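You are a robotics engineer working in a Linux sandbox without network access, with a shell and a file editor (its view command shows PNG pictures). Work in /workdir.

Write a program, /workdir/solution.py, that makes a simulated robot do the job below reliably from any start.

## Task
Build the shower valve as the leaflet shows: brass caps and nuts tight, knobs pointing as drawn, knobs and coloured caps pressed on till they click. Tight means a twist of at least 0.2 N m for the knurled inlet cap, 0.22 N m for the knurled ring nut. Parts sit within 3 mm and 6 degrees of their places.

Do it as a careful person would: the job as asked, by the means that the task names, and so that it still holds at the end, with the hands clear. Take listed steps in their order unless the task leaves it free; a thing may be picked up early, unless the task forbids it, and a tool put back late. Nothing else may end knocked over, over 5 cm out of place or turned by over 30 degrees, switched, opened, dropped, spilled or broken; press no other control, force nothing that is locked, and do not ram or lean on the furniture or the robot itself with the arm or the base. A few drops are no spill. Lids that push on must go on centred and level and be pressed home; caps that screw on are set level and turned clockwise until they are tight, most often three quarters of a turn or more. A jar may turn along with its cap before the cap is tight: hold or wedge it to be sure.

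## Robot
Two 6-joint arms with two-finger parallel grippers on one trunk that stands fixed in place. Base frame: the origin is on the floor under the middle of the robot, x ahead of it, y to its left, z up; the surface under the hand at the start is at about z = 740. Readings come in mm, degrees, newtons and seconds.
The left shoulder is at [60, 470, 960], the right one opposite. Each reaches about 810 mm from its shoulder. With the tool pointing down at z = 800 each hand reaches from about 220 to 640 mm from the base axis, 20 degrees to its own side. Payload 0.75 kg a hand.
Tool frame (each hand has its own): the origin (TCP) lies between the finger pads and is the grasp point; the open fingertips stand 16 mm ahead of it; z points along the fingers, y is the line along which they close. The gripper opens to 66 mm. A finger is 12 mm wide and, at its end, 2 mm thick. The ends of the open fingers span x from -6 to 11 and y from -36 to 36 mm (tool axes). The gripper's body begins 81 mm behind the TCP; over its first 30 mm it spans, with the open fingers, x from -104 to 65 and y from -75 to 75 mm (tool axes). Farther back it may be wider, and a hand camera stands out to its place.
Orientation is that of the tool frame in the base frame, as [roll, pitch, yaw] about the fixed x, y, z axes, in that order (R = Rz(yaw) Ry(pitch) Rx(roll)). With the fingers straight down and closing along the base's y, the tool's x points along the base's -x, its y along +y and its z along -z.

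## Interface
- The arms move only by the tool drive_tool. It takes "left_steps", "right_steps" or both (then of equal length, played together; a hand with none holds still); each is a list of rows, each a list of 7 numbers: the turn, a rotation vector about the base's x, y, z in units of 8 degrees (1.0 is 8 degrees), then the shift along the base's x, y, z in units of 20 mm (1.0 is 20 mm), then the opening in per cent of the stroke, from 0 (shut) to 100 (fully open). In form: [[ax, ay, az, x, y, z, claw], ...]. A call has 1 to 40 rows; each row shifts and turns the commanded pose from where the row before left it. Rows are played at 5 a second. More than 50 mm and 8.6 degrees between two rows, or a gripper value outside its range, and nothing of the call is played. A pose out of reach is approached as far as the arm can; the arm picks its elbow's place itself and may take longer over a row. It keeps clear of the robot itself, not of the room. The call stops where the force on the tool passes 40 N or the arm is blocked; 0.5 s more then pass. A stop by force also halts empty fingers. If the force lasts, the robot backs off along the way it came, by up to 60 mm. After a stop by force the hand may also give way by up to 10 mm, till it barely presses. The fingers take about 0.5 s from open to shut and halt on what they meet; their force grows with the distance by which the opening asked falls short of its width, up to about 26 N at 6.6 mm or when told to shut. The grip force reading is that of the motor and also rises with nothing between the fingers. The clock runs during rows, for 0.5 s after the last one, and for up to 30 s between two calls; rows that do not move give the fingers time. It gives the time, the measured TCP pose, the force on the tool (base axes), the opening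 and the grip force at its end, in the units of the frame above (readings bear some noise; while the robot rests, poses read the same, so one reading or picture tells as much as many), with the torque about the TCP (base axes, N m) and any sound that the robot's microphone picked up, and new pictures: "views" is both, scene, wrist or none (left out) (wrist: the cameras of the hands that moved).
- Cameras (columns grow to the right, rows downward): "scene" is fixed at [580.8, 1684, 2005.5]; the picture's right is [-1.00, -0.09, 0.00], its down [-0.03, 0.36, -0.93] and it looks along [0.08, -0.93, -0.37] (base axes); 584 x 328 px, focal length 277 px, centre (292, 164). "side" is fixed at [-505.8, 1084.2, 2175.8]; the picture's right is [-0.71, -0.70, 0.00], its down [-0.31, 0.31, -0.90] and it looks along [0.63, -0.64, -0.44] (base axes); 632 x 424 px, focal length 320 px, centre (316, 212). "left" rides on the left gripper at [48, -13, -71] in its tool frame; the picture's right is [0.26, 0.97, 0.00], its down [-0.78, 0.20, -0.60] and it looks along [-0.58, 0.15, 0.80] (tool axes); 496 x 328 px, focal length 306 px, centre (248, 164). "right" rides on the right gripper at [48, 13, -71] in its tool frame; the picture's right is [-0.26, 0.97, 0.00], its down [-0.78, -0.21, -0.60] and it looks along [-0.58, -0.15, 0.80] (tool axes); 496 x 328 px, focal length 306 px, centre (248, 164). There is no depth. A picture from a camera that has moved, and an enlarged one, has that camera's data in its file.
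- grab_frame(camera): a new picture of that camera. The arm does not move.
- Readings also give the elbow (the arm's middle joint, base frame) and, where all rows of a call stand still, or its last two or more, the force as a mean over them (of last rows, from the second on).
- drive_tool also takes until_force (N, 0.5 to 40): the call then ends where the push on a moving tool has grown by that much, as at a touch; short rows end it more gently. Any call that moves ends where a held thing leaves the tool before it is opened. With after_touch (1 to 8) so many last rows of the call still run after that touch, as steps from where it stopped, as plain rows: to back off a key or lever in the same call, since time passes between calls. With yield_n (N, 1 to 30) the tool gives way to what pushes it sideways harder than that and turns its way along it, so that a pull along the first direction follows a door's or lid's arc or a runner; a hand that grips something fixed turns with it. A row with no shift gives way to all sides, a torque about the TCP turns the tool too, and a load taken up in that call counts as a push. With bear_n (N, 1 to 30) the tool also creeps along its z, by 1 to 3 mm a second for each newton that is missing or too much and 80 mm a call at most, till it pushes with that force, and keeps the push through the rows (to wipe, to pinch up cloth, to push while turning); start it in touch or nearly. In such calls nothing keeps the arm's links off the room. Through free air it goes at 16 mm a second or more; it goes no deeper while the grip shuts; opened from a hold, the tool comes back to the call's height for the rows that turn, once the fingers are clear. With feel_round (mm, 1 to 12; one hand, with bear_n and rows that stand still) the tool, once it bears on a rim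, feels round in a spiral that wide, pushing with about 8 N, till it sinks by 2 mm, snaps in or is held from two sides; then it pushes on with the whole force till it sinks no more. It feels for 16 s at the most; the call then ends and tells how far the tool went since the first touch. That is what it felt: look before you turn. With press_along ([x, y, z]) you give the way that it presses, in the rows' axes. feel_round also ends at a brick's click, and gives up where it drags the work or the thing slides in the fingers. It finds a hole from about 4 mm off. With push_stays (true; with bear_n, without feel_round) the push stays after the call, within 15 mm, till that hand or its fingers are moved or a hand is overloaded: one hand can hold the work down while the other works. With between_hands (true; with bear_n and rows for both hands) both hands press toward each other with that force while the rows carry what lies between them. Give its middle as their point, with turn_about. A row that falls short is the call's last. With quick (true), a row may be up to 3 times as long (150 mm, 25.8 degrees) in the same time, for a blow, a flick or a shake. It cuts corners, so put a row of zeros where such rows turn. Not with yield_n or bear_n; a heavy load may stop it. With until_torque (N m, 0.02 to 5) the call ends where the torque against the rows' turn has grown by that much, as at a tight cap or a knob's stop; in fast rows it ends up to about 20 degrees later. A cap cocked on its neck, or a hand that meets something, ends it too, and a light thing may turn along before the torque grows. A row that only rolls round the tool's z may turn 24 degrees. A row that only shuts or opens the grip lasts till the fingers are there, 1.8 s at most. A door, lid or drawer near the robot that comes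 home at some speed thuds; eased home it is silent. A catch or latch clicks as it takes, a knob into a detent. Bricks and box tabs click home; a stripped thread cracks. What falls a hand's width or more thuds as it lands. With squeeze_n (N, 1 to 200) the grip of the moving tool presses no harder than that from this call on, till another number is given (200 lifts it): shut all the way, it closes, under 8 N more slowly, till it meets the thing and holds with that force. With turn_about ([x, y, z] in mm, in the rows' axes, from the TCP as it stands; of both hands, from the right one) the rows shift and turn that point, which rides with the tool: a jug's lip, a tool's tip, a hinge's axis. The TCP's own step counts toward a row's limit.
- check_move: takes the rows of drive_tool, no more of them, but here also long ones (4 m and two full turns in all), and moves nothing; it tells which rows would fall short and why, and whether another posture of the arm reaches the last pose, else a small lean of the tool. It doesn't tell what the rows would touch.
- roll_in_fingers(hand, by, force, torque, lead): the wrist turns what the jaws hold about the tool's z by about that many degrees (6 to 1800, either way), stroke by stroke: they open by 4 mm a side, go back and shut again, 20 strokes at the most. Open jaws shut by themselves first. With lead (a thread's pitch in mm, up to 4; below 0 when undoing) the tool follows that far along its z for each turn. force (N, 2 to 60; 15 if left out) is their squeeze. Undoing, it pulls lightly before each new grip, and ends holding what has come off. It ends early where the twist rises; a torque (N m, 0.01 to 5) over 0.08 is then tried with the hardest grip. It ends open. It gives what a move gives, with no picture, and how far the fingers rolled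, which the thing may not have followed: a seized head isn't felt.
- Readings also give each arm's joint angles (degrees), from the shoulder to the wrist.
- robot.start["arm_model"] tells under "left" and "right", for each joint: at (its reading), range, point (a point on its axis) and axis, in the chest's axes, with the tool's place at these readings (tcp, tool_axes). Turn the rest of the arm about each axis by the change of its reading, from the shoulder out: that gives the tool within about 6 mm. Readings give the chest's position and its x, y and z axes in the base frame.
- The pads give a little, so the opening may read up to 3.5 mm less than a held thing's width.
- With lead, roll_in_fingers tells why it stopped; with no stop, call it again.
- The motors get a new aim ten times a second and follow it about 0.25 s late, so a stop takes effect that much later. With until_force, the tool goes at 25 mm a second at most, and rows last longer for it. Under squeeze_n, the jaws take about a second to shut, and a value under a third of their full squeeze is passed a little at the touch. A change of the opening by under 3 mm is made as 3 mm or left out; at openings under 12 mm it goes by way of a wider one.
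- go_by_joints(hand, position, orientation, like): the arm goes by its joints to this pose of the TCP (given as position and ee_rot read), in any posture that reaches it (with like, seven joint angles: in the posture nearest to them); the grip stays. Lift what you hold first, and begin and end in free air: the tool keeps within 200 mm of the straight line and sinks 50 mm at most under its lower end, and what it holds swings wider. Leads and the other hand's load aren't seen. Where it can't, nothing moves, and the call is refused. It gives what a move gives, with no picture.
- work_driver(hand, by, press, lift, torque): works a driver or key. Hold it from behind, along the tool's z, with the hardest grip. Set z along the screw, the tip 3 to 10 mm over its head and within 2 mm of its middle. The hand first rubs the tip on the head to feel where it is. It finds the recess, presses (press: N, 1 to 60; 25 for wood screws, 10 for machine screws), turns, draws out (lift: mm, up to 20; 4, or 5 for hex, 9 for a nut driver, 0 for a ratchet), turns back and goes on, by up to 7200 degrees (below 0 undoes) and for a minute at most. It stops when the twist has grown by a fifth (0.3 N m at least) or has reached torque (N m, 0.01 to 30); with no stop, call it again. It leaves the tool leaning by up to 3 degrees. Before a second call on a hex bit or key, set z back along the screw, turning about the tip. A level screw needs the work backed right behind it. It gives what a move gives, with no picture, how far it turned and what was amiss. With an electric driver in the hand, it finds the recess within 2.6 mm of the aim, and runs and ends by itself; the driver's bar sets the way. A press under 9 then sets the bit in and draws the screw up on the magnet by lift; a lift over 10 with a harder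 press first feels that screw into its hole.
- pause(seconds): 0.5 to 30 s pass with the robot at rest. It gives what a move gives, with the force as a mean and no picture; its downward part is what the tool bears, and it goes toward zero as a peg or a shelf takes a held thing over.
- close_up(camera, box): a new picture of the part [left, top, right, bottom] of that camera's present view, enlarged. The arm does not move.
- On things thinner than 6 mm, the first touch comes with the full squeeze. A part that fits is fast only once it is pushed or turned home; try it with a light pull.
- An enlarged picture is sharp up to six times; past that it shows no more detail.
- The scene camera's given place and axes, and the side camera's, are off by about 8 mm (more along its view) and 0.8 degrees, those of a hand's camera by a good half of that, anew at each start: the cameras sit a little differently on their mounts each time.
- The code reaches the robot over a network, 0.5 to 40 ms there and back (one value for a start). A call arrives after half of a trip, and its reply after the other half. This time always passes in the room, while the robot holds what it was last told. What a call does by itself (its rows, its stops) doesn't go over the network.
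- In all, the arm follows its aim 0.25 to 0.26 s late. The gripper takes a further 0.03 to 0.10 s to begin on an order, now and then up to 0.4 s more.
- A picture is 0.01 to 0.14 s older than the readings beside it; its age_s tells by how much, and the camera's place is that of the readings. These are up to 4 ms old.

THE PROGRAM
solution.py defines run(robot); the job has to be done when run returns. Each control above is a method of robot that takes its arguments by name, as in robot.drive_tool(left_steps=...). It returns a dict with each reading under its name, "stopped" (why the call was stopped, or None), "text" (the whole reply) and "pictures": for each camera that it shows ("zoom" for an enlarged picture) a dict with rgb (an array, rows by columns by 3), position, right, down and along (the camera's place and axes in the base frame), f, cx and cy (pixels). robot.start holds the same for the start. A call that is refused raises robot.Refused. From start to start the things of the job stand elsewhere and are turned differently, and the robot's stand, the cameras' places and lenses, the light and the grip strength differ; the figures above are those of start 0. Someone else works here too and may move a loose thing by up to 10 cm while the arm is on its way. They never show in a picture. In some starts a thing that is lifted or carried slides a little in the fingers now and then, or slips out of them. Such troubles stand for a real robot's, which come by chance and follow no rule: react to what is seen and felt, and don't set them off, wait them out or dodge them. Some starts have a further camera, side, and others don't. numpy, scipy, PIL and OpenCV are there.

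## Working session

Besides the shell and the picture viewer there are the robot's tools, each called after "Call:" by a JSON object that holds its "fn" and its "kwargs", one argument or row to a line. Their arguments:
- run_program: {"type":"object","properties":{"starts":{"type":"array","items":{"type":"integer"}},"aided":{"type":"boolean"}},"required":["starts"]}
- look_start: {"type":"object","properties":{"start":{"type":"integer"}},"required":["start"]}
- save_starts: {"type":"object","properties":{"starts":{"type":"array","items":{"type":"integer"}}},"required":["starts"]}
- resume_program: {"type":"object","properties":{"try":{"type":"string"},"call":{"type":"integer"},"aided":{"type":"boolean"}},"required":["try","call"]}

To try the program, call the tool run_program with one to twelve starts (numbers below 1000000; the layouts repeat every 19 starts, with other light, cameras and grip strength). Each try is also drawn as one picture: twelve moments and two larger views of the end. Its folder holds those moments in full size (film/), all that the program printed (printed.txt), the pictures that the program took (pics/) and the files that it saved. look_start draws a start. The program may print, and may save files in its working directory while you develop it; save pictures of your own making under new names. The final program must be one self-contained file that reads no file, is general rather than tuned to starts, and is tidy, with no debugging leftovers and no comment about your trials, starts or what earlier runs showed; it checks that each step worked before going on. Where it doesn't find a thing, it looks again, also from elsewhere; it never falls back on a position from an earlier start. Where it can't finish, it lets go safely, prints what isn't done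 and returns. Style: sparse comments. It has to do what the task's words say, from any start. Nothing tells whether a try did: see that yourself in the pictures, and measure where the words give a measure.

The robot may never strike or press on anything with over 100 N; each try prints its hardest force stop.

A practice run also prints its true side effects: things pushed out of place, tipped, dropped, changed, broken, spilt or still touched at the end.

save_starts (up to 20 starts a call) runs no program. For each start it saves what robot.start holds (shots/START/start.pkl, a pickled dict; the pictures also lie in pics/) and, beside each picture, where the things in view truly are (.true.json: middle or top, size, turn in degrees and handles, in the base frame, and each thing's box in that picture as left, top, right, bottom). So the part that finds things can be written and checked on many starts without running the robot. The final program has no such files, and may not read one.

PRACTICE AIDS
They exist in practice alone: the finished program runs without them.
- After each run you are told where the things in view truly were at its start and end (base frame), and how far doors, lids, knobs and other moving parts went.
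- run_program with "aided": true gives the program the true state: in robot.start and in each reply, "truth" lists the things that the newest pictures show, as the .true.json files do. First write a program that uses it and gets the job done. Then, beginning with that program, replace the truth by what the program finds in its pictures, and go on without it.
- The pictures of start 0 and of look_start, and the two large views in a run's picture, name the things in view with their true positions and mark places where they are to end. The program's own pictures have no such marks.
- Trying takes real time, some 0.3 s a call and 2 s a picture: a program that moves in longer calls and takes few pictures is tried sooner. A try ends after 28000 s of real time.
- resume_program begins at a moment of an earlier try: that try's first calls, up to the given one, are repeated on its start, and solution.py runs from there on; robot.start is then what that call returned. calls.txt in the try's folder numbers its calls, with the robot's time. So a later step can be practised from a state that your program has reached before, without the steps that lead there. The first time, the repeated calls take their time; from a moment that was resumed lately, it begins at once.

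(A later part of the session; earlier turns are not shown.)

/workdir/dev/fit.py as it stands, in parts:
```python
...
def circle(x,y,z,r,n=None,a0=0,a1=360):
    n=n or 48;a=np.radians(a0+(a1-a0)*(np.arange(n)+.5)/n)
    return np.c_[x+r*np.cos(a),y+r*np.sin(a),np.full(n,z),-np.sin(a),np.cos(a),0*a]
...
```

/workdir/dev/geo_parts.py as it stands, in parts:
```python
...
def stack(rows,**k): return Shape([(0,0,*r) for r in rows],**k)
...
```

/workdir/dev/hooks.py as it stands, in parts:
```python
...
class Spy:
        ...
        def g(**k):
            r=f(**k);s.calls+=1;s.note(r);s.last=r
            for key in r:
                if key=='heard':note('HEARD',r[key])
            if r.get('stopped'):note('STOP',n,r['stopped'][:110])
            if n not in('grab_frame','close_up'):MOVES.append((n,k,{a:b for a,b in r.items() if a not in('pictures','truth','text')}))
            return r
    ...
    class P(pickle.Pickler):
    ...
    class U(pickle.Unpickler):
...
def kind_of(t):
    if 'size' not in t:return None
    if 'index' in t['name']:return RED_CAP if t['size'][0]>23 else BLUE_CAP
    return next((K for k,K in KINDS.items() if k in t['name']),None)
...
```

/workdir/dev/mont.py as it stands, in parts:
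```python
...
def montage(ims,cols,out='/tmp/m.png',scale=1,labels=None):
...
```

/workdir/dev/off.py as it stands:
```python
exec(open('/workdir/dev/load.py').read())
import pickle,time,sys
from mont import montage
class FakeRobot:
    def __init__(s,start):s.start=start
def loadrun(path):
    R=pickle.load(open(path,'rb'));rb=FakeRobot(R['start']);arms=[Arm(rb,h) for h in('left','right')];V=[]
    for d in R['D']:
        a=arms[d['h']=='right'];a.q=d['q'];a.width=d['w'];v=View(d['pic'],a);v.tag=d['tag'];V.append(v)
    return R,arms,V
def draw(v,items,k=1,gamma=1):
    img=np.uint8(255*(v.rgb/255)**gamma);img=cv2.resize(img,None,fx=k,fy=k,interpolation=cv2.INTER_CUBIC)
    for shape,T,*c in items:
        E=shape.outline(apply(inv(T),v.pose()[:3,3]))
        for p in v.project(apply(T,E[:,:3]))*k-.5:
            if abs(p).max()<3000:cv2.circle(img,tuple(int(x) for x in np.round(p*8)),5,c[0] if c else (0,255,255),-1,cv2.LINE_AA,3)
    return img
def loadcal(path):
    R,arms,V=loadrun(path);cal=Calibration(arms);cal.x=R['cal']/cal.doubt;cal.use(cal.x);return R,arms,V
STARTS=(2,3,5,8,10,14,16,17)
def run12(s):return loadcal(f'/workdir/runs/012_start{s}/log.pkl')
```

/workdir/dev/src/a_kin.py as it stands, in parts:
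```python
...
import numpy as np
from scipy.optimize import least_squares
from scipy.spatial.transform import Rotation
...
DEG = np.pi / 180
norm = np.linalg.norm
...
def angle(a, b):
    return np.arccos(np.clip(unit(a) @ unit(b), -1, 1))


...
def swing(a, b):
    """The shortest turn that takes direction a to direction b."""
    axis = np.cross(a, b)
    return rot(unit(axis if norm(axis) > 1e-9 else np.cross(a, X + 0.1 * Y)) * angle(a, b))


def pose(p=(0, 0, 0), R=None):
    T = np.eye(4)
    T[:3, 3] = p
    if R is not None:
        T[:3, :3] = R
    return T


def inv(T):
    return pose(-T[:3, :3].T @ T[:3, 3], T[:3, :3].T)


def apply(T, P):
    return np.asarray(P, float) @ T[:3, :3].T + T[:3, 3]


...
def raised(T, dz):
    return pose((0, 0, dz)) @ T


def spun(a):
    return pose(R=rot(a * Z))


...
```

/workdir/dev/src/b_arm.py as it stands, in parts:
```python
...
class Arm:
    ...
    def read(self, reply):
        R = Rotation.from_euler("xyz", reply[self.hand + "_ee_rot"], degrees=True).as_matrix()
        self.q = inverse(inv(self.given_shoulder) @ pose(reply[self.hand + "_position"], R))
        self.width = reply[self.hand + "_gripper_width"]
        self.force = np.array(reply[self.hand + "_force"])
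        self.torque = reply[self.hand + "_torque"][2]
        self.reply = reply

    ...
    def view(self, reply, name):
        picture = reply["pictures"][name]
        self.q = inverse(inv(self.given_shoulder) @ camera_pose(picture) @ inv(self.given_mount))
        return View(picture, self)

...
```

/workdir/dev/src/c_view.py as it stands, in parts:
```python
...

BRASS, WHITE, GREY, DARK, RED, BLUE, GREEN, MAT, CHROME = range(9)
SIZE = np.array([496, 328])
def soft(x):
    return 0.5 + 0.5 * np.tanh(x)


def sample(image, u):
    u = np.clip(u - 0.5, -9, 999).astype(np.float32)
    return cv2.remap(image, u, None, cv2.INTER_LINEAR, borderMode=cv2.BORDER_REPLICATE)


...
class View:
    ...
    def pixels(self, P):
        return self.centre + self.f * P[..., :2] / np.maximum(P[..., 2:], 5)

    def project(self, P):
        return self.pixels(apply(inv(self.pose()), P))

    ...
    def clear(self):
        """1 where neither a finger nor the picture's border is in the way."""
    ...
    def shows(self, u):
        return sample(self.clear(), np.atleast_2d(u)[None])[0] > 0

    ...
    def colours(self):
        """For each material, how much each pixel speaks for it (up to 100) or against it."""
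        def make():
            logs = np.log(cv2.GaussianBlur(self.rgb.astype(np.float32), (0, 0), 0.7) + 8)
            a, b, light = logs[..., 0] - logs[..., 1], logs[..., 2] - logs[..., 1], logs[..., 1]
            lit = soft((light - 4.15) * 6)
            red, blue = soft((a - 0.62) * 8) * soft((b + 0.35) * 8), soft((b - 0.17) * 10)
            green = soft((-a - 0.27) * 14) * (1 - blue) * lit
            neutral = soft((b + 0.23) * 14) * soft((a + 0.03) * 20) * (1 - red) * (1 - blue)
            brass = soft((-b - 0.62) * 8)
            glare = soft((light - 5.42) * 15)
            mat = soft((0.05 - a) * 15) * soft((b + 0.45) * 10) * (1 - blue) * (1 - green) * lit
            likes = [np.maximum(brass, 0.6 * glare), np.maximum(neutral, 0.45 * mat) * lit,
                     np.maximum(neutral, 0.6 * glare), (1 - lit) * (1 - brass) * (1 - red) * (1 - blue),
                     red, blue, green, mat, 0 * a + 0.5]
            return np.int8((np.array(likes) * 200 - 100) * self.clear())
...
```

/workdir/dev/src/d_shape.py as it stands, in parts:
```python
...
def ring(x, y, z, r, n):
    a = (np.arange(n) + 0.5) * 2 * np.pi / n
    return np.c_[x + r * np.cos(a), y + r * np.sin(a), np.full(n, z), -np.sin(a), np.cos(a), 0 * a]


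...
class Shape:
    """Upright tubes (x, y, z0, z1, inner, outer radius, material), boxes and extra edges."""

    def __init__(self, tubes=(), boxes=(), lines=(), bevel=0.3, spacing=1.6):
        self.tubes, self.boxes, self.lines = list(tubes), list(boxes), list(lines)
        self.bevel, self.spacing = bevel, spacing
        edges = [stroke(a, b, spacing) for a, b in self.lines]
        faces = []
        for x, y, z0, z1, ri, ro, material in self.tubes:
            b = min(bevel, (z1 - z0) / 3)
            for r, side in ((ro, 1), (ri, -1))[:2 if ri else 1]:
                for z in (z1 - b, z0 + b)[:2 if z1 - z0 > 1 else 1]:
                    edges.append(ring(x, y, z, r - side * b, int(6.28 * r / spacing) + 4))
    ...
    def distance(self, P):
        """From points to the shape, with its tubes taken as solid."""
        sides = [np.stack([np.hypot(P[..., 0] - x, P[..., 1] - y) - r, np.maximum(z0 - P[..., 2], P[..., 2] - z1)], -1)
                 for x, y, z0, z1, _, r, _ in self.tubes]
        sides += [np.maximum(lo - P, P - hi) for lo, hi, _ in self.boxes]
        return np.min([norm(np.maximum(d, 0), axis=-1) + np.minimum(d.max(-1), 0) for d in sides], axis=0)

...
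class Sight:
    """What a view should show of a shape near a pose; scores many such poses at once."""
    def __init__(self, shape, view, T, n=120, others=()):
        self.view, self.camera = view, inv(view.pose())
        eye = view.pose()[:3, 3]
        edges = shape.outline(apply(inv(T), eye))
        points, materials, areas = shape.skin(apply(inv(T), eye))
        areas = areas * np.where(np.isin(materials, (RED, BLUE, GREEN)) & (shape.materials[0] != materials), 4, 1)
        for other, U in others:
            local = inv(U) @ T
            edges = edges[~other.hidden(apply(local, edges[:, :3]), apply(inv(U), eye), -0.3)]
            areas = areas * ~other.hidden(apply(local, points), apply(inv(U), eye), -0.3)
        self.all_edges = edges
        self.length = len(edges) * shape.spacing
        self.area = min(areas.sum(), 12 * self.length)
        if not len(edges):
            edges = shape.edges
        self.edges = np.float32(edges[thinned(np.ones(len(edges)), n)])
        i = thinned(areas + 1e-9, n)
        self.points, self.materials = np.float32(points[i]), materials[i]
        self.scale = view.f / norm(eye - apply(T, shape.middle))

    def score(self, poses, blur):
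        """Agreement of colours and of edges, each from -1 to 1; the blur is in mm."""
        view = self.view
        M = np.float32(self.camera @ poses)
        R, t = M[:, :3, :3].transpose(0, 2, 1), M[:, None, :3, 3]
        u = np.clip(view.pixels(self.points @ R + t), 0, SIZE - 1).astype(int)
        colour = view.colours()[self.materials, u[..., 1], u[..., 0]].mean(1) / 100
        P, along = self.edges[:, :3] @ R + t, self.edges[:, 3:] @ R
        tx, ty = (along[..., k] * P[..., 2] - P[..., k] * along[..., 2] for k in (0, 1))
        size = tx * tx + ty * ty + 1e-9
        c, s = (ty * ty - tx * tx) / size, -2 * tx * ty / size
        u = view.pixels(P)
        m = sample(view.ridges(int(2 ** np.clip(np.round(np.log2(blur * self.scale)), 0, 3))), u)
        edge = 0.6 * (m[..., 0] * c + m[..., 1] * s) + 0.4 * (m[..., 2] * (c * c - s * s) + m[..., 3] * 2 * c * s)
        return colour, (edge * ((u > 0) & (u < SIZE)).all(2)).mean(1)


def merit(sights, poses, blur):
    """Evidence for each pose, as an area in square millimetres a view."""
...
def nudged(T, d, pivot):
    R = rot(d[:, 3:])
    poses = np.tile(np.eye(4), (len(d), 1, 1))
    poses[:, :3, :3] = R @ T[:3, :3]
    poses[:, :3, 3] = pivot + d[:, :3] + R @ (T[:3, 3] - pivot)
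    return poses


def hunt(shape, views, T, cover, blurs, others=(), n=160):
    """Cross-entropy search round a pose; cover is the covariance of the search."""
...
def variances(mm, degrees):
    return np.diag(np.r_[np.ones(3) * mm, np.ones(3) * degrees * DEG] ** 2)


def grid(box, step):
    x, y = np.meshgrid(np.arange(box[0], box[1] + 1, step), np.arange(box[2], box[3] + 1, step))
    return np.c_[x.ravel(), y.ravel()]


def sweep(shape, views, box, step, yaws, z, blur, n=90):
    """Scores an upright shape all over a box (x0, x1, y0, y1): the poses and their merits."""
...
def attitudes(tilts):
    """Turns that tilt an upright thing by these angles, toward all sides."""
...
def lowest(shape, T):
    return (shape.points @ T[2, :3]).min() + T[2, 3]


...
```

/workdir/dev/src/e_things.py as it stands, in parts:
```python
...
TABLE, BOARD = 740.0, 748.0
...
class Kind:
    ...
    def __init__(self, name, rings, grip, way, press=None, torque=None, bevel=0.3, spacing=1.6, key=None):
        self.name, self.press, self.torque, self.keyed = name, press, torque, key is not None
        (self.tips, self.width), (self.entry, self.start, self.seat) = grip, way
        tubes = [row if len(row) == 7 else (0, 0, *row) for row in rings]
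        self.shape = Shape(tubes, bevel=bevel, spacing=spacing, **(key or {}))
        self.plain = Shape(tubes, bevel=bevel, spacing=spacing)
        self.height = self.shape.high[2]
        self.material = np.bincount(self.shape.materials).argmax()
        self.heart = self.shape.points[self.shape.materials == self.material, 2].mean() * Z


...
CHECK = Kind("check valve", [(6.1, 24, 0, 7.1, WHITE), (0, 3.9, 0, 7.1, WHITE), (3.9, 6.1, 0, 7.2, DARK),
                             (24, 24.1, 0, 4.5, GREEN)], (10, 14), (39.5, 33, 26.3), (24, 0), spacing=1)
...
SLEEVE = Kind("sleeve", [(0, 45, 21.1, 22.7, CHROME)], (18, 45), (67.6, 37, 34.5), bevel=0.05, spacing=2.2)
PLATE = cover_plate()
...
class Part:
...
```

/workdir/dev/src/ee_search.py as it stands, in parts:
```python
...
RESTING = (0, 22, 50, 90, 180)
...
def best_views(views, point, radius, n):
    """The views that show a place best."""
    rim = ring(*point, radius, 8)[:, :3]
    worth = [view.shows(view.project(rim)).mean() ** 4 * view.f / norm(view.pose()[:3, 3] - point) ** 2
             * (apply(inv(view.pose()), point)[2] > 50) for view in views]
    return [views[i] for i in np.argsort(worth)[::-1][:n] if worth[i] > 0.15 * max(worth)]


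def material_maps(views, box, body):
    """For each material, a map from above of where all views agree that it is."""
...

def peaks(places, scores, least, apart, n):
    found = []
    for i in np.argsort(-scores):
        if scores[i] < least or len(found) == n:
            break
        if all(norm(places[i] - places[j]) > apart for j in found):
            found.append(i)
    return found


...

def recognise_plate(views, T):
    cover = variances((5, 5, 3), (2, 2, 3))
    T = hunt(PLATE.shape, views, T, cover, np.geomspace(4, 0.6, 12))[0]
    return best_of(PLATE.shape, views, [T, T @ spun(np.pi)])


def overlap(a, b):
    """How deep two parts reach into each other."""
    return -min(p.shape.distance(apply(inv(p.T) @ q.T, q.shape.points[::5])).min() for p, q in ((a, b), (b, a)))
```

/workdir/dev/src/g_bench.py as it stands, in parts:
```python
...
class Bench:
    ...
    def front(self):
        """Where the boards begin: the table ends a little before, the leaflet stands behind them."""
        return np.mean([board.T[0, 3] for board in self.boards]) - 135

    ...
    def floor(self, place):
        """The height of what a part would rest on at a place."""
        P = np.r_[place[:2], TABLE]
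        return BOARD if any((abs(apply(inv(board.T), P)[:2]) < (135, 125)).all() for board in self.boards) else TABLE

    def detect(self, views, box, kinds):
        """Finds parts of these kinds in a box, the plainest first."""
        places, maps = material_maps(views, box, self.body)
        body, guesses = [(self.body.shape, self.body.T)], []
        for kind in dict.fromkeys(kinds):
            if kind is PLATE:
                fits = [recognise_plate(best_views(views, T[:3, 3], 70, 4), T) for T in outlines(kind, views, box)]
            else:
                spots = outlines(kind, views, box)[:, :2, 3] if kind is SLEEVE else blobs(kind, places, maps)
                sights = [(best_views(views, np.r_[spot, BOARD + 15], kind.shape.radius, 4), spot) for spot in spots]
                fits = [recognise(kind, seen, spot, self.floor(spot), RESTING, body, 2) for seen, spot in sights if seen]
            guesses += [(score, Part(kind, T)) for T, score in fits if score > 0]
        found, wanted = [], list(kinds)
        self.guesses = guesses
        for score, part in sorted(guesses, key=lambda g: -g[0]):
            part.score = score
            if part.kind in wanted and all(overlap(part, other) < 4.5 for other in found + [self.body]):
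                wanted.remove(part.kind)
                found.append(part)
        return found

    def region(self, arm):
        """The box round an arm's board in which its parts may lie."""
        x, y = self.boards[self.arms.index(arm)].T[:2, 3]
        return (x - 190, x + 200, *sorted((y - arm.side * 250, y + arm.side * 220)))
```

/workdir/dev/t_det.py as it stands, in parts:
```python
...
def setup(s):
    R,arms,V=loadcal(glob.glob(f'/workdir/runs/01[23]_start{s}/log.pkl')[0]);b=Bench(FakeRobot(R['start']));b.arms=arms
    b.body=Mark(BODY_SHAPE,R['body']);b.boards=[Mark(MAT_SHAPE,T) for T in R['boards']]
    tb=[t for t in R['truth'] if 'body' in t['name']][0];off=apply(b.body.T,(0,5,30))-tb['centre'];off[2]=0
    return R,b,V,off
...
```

View /workdir/start0/pics/000_side.png

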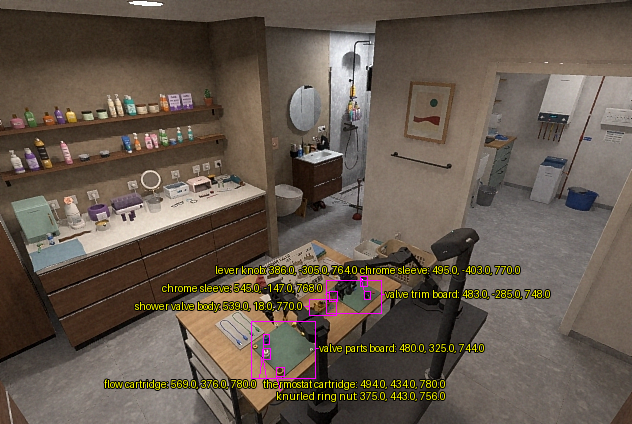

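```bash
cd /workdir/dev; cat > t_mos.py <<'E'
exec(open('/workdir/dev/t_det.py').read().split("if __name__")[0])
ims=[]
for s in map(int,sys.argv[1:]):
    R,b,V,off=setup(s);f=b.front()
    xs=np.arange(f+420,f-90,-1.6);ys=np.arange(600,-600,-1.6);P=np.stack([*np.meshgrid(xs,ys,indexing='ij'),np.full((len(xs),len(ys)),752.)],-1)
    tot=np.zeros(P.shape);W=np.zeros(P.shape[:2])
    for v in V:
        if v.f>400:continue
        L=apply(inv(v.pose()),P);u=v.pixels(L);ok=(sample(v.clear(),u)>0)&(L[...,2]>50)&(u>0).all(-1)&(u<SIZE).all(-1)
        w=ok*((v.pose()[2,3]-752)/norm(L,axis=-1))**40*(300/norm(L,axis=-1))**8;tot+=w[...,None]*sample(v.rgb,u);W+=w
    im=np.uint8(tot/np.maximum(W,1e-30)[...,None]).copy()
    px=lambda p:(int((600-p[1])/1.6),int((f+420-p[0])/1.6))
    for t in R['truth']:
        if kind_of(t):cv2.circle(im,px(t['centre']+off),2,(255,0,255),-1)
    for a in b.arms:
        x0,x1,y0,y1=b.region(a);cv2.rectangle(im,px((x0,y0)),px((x1,y1)),(0,255,255))
    ims.append(im)
montage(ims,2,labels=sys.argv[1:])
E
OPENBLAS_NUM_THREADS=1 python t_mos.py 0 1 4 6 7 9 11 12
```

```text
(no output)
```

View /tmp/m.png

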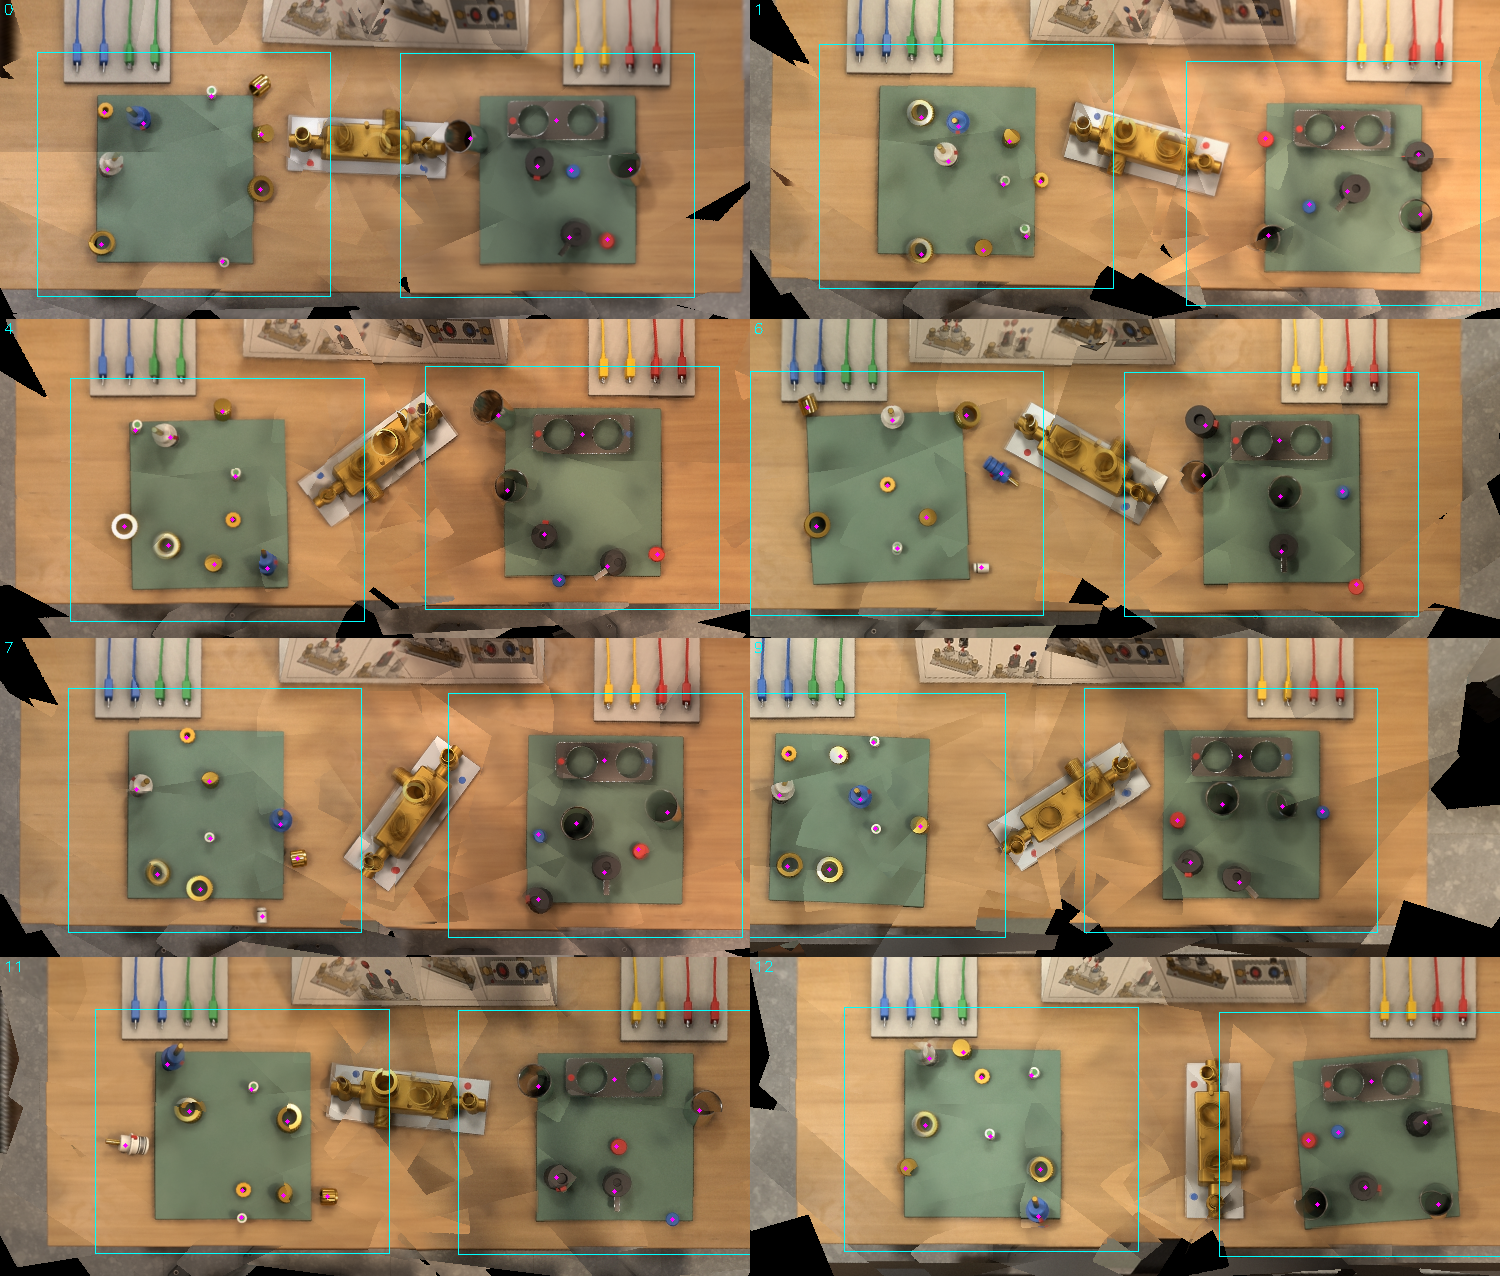

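```bash
cd /workdir/dev/src; python - <<'E'
import re
def sub(f,a,b,n=1):
    s=open(f).read();assert a in s,(f,a);open(f,'w').write(s.replace(a,b,n))
sub('a_kin.py','from scipy.optimize import least_squares','from scipy.optimize import linear_sum_assignment')
sub('c_view.py','BRASS, WHITE, GREY, DARK, RED, BLUE, GREEN, MAT, CHROME = range(9)','BRASS, WHITE, GREY, DARK, RED, BLUE, GREEN, MAT, WOOD, CHROME = range(10)')
sub('c_view.py','red, blue, green, mat, 0 * a + 0.5]','red, blue, green, mat, soft((a - 0.17) * 20) * soft((-b - 0.24) * 15), 0 * a + 0.5]')
sub('d_shape.py','''    """Upright tubes (x, y, z0, z1, inner, outer radius, material), boxes and extra edges."""
''','''    """Upright tubes (x, y, z0, z1, inner, outer radius, material), boxes and extra edges."""

    stands_out = None
''')
sub('d_shape.py','''        self.scale = view.f / norm(eye - apply(T, shape.middle))
''','''        self.scale = view.f / norm(eye - apply(T, shape.middle))
        self.stands_out = shape.stands_out
        if self.stands_out is not None:
            ways = ring(0, 0, 0, 1, 20)[:, :3] @ swing(Z, apply(inv(T), eye) - shape.middle).T
            reach = ((shape.edges[:, :3] - shape.middle) @ ways.T).max(0) + 3.5
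            self.points = np.float32(np.vstack([self.points, shape.middle + ways * reach[:, None]]))
            self.materials = np.r_[self.materials, np.full(20, self.stands_out)]
''')
sub('d_shape.py','''        colour = view.colours()[self.materials, u[..., 1], u[..., 0]].mean(1) / 100
''','''        likes = view.colours()[self.materials, u[..., 1], u[..., 0]] / 100
        if self.stands_out is None:
            colour = likes.mean(1)
        else:
            colour = likes[:, :-20].mean(1) - np.maximum(likes[:, -20:], 0).mean(1)
''')
sub('e_things.py','''        self.material = np.bincount(self.shape.materials).argmax()
''','''        self.material = self.plain.stands_out = np.bincount(self.shape.materials).argmax()
''')
s=open('ee_search.py').read()
a=s.index('def peaks');b=s.index('def recognise_plate')
s=s[:a]+'''def open_table(places, maps, boards):
    """Where on the map there is bare table or a board, or only a small thing on them."""
    ground = (maps[WOOD] > 0.3).ravel()
    for board in boards:
        ground |= (abs(apply(inv(board.T), np.c_[places, 0 * places[:, 0]])[:, :2]) < (135, 125)).all(1)
    ground = cv2.morphologyEx(np.uint8(ground.reshape(maps[WOOD].shape)), cv2.MORPH_OPEN, np.ones((4, 4), np.uint8))
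    disc = cv2.getStructuringElement(cv2.MORPH_ELLIPSE, (27, 27))
    return cv2.morphologyEx(ground, cv2.MORPH_CLOSE, disc, borderType=cv2.BORDER_REPLICATE)


def peaks(places, scores, least, apart, n):
    found = []
    for i in np.argsort(-scores):
        if scores[i] < least or len(found) == n:
            break
        if all(norm(places[i] - places[j]) > apart for j in found):
            found.append(i)
    return found


def blobs(kind, places, maps, table):
    """Where the colour of a kind of part shows."""
    reach = kind.width / 2
    colour = np.float32(maps[kind.material] + maps[GREEN] * (kind is CHECK))
    spots = cv2.GaussianBlur(colour, (0, 0), 0.2 * reach) - cv2.GaussianBlur(colour, (0, 0), 0.6 * reach)
    spots = spots * cv2.dilate(table, np.ones((3, 3), np.uint8))
    tops = spots >= cv2.dilate(spots, np.ones((5, 5), np.uint8))
    return places[peaks(places, (spots * tops).ravel(), 0.04, reach, 9)]


def outlines(kind, views, box, places, table):
    """Where the outline of a shiny part shows: poses, best first."""
    found = []
    for x, y in grid((box[0] + 45, box[1] + 30, box[2] + 45, box[3] + 30), 90):
        seen = best_views(views, np.array([x, y, BOARD + 20]), 50, 4)
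        yaws, z = (np.arange(0, 180, 6) * DEG, BOARD + 7) if kind is PLATE else ([0], BOARD - 1)
        if seen:
            found.append(sweep(kind.shape, seen, (x - 45, x + 44, y - 45, y + 44),
                               7 if kind is PLATE else 3, yaws, z, 5 if kind is PLATE else 3))
    poses, scores = (np.concatenate(column) for column in zip(*found))
    i, j = np.clip((poses[:, :2, 3] - places[0]) / 3, 0, np.array(table.shape[::-1]) - 1).astype(int).T
    return poses[peaks(poses[:, :2, 3], scores * table[j, i], 1, 25, 3 if kind is PLATE else 8)]


def likelihood(kind, T):
    """Parts seldom stand on their heads."""
    return 0.85 if T[2, 2] < -0.3 and kind is not SLEEVE else 1


def recognise(kind, views, place, floor, tilts, others=(), guesses=3):
    """The best pose of a round part that rests near a place, and its merit."""
    shape, rough = kind.plain, []
    shifts = np.c_[np.random.default_rng(0).normal(size=(90, 3)) * (5, 5, 2.5), np.zeros((90, 3))]
    for R in attitudes([tilt for tilt in tilts if tilt <= 90 or kind is not SLEEVE]):
        T = pose(np.r_[place[:2], 0] - R @ kind.heart, R)
        wide = 2 if kind is SLEEVE and R[2, 2] < 0.99 else 1
        poses = nudged(raised(T, floor - lowest(shape, T)), wide * shifts, np.zeros(3))
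        scores = merit([Sight(shape, view, poses[0], 70, others) for view in views], poses, 2.5)
        rough.append((scores.max() * likelihood(kind, T), poses[scores.argmax()]))
    rough.sort(key=lambda r: -r[0])
    if rough[0][0] < 0:
        return rough[0][::-1]
    picks = []
    for _, T in rough:
        if len(picks) < guesses and all(angle(T[:3, 2], U[:3, 2]) > 28 * DEG for U in picks):
            picks.append(T)
    picks = [hunt(shape, views, T, variances(2.5, 10), np.geomspace(2.5, 0.6, 9), others, 110)[0] for T in picks]
    return max(((T, evidence(shape, views, T, others) * likelihood(kind, T)) for T in picks), key=lambda f: f[1])


def evidence(shape, views, T, others=()):
    return merit([Sight(shape, view, T, 400, others) for view in views], T[None], 0.6)[0]


'''+'''def recognise_plate(views, T):
    cover = variances((5, 5, 3), (2, 2, 3))
    T = hunt(PLATE.shape, views, T, cover, np.geomspace(4, 0.6, 12))[0]
    return max(((U, evidence(PLATE.shape, views, U)) for U in (T, T @ spun(np.pi))), key=lambda f: f[1])


def overlap(a, b):
    """How deep two parts reach into each other."""
    return -min(p.shape.distance(apply(inv(p.T) @ q.T, q.shape.points[::5])).min() for p, q in ((a, b), (b, a)))


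def choose(guesses, kinds):
    """Shares the places out among the wanted kinds so that the sum of the merits is greatest."""
    groups = []
    for score, part in sorted(guesses, key=lambda g: -g[0]):
        group = next((g for g in groups if overlap(part, g[0][1]) > 5), None)
        if group is None:
            groups.append(group := [])
        group.append((score, part))
    best = [[next((g for g in group if g[1].kind is kind), (0, None)) for group in groups] for kind in kinds]
    if not groups:
        return []
    pairs = zip(*linear_sum_assignment([[-score for score, _ in row] for row in best]))
    return [best[i][j][1] for i, j in pairs if best[i][j][1]]
'''
open('ee_search.py','w').write(s)
s=open('g_bench.py').read()
a=s.index('    def detect');b=s.index('    def region')
s=s[:a]+'''    def detect(self, views, box, kinds):
        """Finds parts of these kinds in a box, apart from those that are known."""
        places, maps = material_maps(views, box, self.body)
        table = open_table(places, maps, self.boards)
        body, guesses = [(self.body.shape, self.body.T)], []
        for kind in dict.fromkeys(kinds):
            if kind is PLATE:
                fits = [recognise_plate(best_views(views, T[:3, 3], 70, 4), T)
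                        for T in outlines(kind, views, box, places, table)]
            else:
                spots = blobs(DARK_BLOB if kind is SLEEVE else kind, places, maps, table)
                if kind is SLEEVE:
                    spots = np.vstack([spots[:4], outlines(kind, views, box, places, table)[:, :2, 3]])
                sights = [(best_views(views, np.r_[spot, BOARD + 15], kind.shape.radius, 4), spot) for spot in spots]
                fits = [recognise(kind, seen, spot, self.floor(spot), RESTING, body, 2) for seen, spot in sights if seen]
            guesses += [(score, Part(kind, T)) for T, score in fits if score > 0]
        self.guesses = guesses
        for score, part in guesses:
            part.score = score
        return choose([g for g in guesses if all(overlap(g[1], other) < 5 for other in self.parts + [self.body])], kinds)

'''.replace('DARK_BLOB','LEVER')+s[b:]
open('g_bench.py','w').write(s)
E
cd ..; export OPENBLAS_NUM_THREADS=1; (python t_det.py 0 1 2 3 4 5 6 7 8 9 > /tmp/d1.txt 2>&1 & python t_det.py 10 11 12 13 14 15 16 17 18 > /tmp/d2.txt 2>&1; wait); cat /tmp/d1.txt /tmp/d2.txt | cut -c1-700
```

```text
0; 44s; MISS check valve[612.0, 268.0, 760.0]t0 [] []; tilt inlet cap 68/90; MISS check valve[347.0, 249.0, 760.0]t0 [] []; FALSE check valve[298. 157. 740.] 871; FALSE check valve[297. 116. 741.] 869; MISS sleeve[545.0, -147.0, 768.0]t15 [(1183, 2)] []; FALSE sleeve[ 325. -111.  751.] 1359
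1; 46s; MISS check valve[412.0, 201.0, 760.0]t0 [] []; tilt check valve 26/0; FALSE check valve[249. 252. 752.] 404; MISS sleeve[330.0, -223.0, 770.0]t0 [(1189, 4), (1288, 4)] []; FALSE sleeve[ 361. -472.  772.] 1304
2; 50s; MISS check valve[552.0, 452.0, 760.0]t0 [] []; MISS check valve[518.0, 295.0, 760.0]t0 [] []; FALSE check valve[606. 545. 743.] 570; FALSE check valve[601. 392. 746.] 505; MISS sleeve[308.0, -303.0, 770.0]t0 [(1431, 2), (1436, 2)] [('temperature knob', 1640)]; MISS temperature knob[296.0, -185.0, 764.0]t0 [(978, 2)] []; FALSE sleeve[ 665. -105.  771.] 887; FALSE temperature knob[ 312. -306.  780.] 1640
3; 46s; MISS check valve[593.0, 301.0, 760.0]t0 [] []; MISS check valve[476.0, 372.0, 760.0]t0 [] []; FALSE check valve[286. 261. 749.] 851; FALSE check valve[287. 164. 744.] 850; MISS sleeve[600.0, -171.0, 767.0]t14 [(1127, 2)] []; FALSE sleeve[ 409. -396.  772.] 1251
4; 48s; MISS check valve[453.0, 221.0, 760.0]t0 [] []; MISS check valve[527.0, 381.0, 760.0]t0 [] []; FALSE check valve[250. 338. 741.] 499; FALSE check valve[244. 295. 744.] 362; MISS sleeve[551.0, -200.0, 767.0]t14 [(1121, 1), (1041, 1)] []; MISS lever knob[310.0, -375.0, 764.0]t0 [(283, 12)] []; FALSE sleeve[ 664. -126.  768.] 1155; FALSE lever knob[ 440. -212.  783.] 732
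5; 44s; MISS thermostat cartridge[554.0, 380.0, 780.0]t0 [] []; FALSE thermostat cartridge[214. 227. 761.] 1732; MISS sleeve[397.0, -306.0, 770.0]t0 [(1310, 2), (1312, 2)] [('lever knob', 1775)]; MISS lever knob[329.0, -346.0, 764.0]t0 [(1161, 13)] []; FALSE sleeve[ 447. -193.  769.] 1256; FALSE lever knob[ 397. -302.  780.] 1775
6; 49s; MISS check valve[349.0, 367.0, 760.0]t0 [] []; MISS thermostat cartridge[554.0, 375.0, 780.0]t0 [] []; FALSE check valve[241. 304. 745.] 721; FALSE thermostat cartridge[224. 584. 761.] 1095
7; 47s; MISS check valve[392.0, 267.0, 760.0]t0 [] []; FALSE check valve[248. 481. 740.] 674; MISS sleeve[416.0, -319.0, 770.0]t0 [(1437, 3), (1434, 3)] [('lever knob', 1699)]; MISS lever knob[338.0, -364.0, 764.0]t0 [(1178, 8)] []; FALSE sleeve[ 430. -467.  773.] 1514; FALSE lever knob[ 415. -325.  780.] 1699
8; 52s; MISS check valve[457.0, 313.0, 760.0]t0 [] []; FALSE check valve[291. 274. 748.] 747; MISS sleeve[472.0, -179.0, 770.0]t0 [(1282, 2), (1132, 2)] [('temperature knob', 1942)]; MISS temperature knob[533.0, -367.0, 764.0]t0 [(1678, 3)] []; FALSE sleeve[ 467. -294.  772.] 1394; FALSE temperature knob[ 472. -182.  783.] 1942
9; 52s; MISS check valve[355.0, 399.0, 760.0]t0 [] []; MISS check valve[492.0, 402.0, 760.0]t0 [] []; FALSE check valve[548. 595. 745.] 605; FALSE check valve[195. 370. 741.] 793; MISS sleeve[390.0, -252.0, 770.0]t0 [(1197, 1), (1198, 1)] []; MISS temperature knob[300.0, -105.0, 764.0]t0 [(711, 4)] []; FALSE sleeve[ 395. -156.  771.] 1368; FALSE temperature knob[192. -37. 757.] 1856
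10; 47s; MISS check valve[264.0, 204.0, 760.0]t0 [] []; FALSE check valve[189. 277. 746.] 853; FALSE blue cap[ 382. -320.  756.] 749
11; 55s; MISS check valve[553.0, 195.0, 760.0]t0 [] []; MISS check valve[348.0, 211.0, 760.0]t0 [] []; FALSE check valve[298. 172. 745.] 870; FALSE check valve[295. 278. 745.] 434; MISS sleeve[520.0, -522.0, 768.0]t16 [(1168, 2)] []; MISS lever knob[391.0, -385.0, 764.0]t0 [(1038, 11)] []; FALSE sleeve[ 563. -262.  772.] 1279; FALSE lever knob[ 296. -153.  760.] 1947
12; 43s; MISS check valve[473.0, 146.0, 760.0]t0 [] []; MISS check valve[375.0, 213.0, 760.0]t0 [] []; MISS thermostat cartridge[500.0, 310.0, 780.0]t0 [] []; FALSE check valve[193.  52. 746.] 796; FALSE check valve[193.  82. 745.] 761; FALSE thermostat cartridge[171. 125. 758.] 1194; MISS sleeve[267.0, -311.0, 770.0]t0 [(1153, 1), (1164, 1)] [('lever knob', 1862)]; MISS temperature knob[293.0, -387.0, 764.0]t0 [(1149, 4)] []; MISS lever knob[398.0, -484.0, 764.0]t0 [(1640, 12)] []; FALSE sleeve[ 268. -499.  772.] 1217; FALSE temperature knob[ 191. -190.  762.] 1828; FALSE lever knob[ 276. -310.  773.] 1862
13; 39s; MISS check valve[368.0, 498.0, 760.0]t0 [] []; MISS check valve[263.0, 330.0, 760.0]t0 [] []; FALSE check valve[193. 497. 742.] 494; FALSE check valve[191. 313. 747.] 885; MISS temperature knob[300.0, -126.0, 764.0]t0 [(980, 4)] []; FALSE temperature knob[190. -96. 756.] 1812
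14; 51s; MISS check valve[535.0, 358.0, 760.0]t0 [] []; MISS check valve[478.0, 357.0, 760.0]t0 [] []; MISS thermostat cartridge[398.0, 387.0, 780.0]t0 [] []; FALSE check valve[235. 368. 747.] 785; FALSE check valve[237. 654. 742.] 432; FALSE thermostat cartridge[213. 369. 761.] 1509; MISS sleeve[392.0, -116.0, 770.0]t0 [(1183, 3), (1181, 3)] []; FALSE sleeve[ 427. -181.  771.] 1382
15; 52s; MISS check valve[429.0, 349.0, 760.0]t0 [] []; FALSE check valve[622. 288. 743.] 291; MISS sleeve[441.0, -415.0, 770.0]t0 [(1245, 6), (1241, 6)] []; MISS temperature knob[393.0, -226.0, 763.0]t19 [(883, 5)] []; FALSE sleeve[ 461. -229.  770.] 1307; FALSE temperature knob[ 234. -165.  767.] 1328
16; 47s; MISS check valve[376.0, 309.0, 760.0]t0 [] []; MISS thermostat cartridge[369.0, 358.0, 781.0]t0 [] []; MISS thermostat cartridge[374.0, 358.0, 780.0]t0 [] []; FALSE check valve[555. 439. 746.] 603; MISS sleeve[355.0, -262.0, 770.0]t0 [(1258, 5), (1258, 5)] [('temperature knob', 1683)]; MISS temperature knob[371.0, -401.0, 764.0]t0 [(699, 2)] []; MISS lever knob[277.0, -376.0, 764.0]t0 [(588, 15)] []; tilt blue cap 36/0; FALSE sleeve[ 202. -345.  750.] 1405; FALSE temperature knob[ 358. -268.  780.] 1683; FALSE lever knob[ 158. -342.  760.] 1534
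17; 52s; MISS ring nut[454.0, 547.0, 756.0]t0 [(1958, 10)] [('ring nut', 1958)]; FALSE ring nut[446. 554. 758.] 1958; MISS temperature knob[339.0, -55.0, 764.0]t0 [(829, 4)] []; MISS red cap[338.0, -312.0, 749.0]t51 [(547, 10)] [('red cap', 547)]; FALSE temperature knob[ 438. -138.  782.] 948; FALSE red cap[ 350. -306.  749.] 547
18; 51s; MISS check valve[533.0, 174.0, 760.0]t0 [] []; MISS check valve[359.0, 210.0, 760.0]t0 [] []; FALSE check valve[593. 346. 745.] 426; FALSE check valve[240. 104. 747.] 721; MISS temperature knob[335.0, -220.0, 764.0]t0 [(670, 7)] [('lever knob', 980)]; MISS lever knob[337.0, -327.0, 764.0]t0 [(1252, 11)] [('temperature knob', 1104)]; FALSE temperature knob[ 348. -329.  766.] 1104; FALSE lever knob[ 330. -220.  770.] 980
```

```bash
cd /workdir/dev; cat > t_map.py <<'E'
exec(open('/workdir/dev/t_det.py').read().split("if __name__")[0])
ims=[]
for s in map(int,sys.argv[1:]):
    R,b,V,off=setup(s)
    for arm,ms in zip(b.arms,((WHITE,GREEN),(DARK,))):
        views=[v for v in V if v.arm is arm and v.f<400];places,maps=material_maps(views,b.region(arm),b.body);tb=open_table(places,maps,b.boards)
        for m in [maps[k] for k in ms]+[maps[WOOD]*.7+tb*.3]:
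            ims.append(np.uint8(np.dstack([cv2.resize(np.clip(m.T[::-1,::-1],0,1)*255,(314,262),interpolation=0)]*3)))
montage(ims,5)
E
OPENBLAS_NUM_THREADS=1 python t_map.py 2 5 12 16; cp /tmp/m.png /tmp/m1.png
cat > t_crop.py <<'E'
exec(open('/workdir/dev/t_det.py').read().split("if __name__")[0])
ims=[]
for s in map(int,sys.argv[2:]):
    R,b,V,off=setup(s)
    for t in R['truth']:
        if any(n in t['name'] for n in sys.argv[1].split(',')):
            p=t['centre']+off;vs=best_views([v for v in V if v.f<400],p,25,4)
            for v in (vs+vs*3)[:4]:
                u=v.project(p);ims.append(cv2.resize(cv2.getRectSubPix(v.rgb,(90,90),tuple(map(float,u))),(135,135),interpolation=cv2.INTER_CUBIC))
montage(ims,12)
E
OPENBLAS_NUM_THREADS=1 python t_crop.py check,thermostat,sleeve,knob 2 12 16
```

```text
(no output)
```

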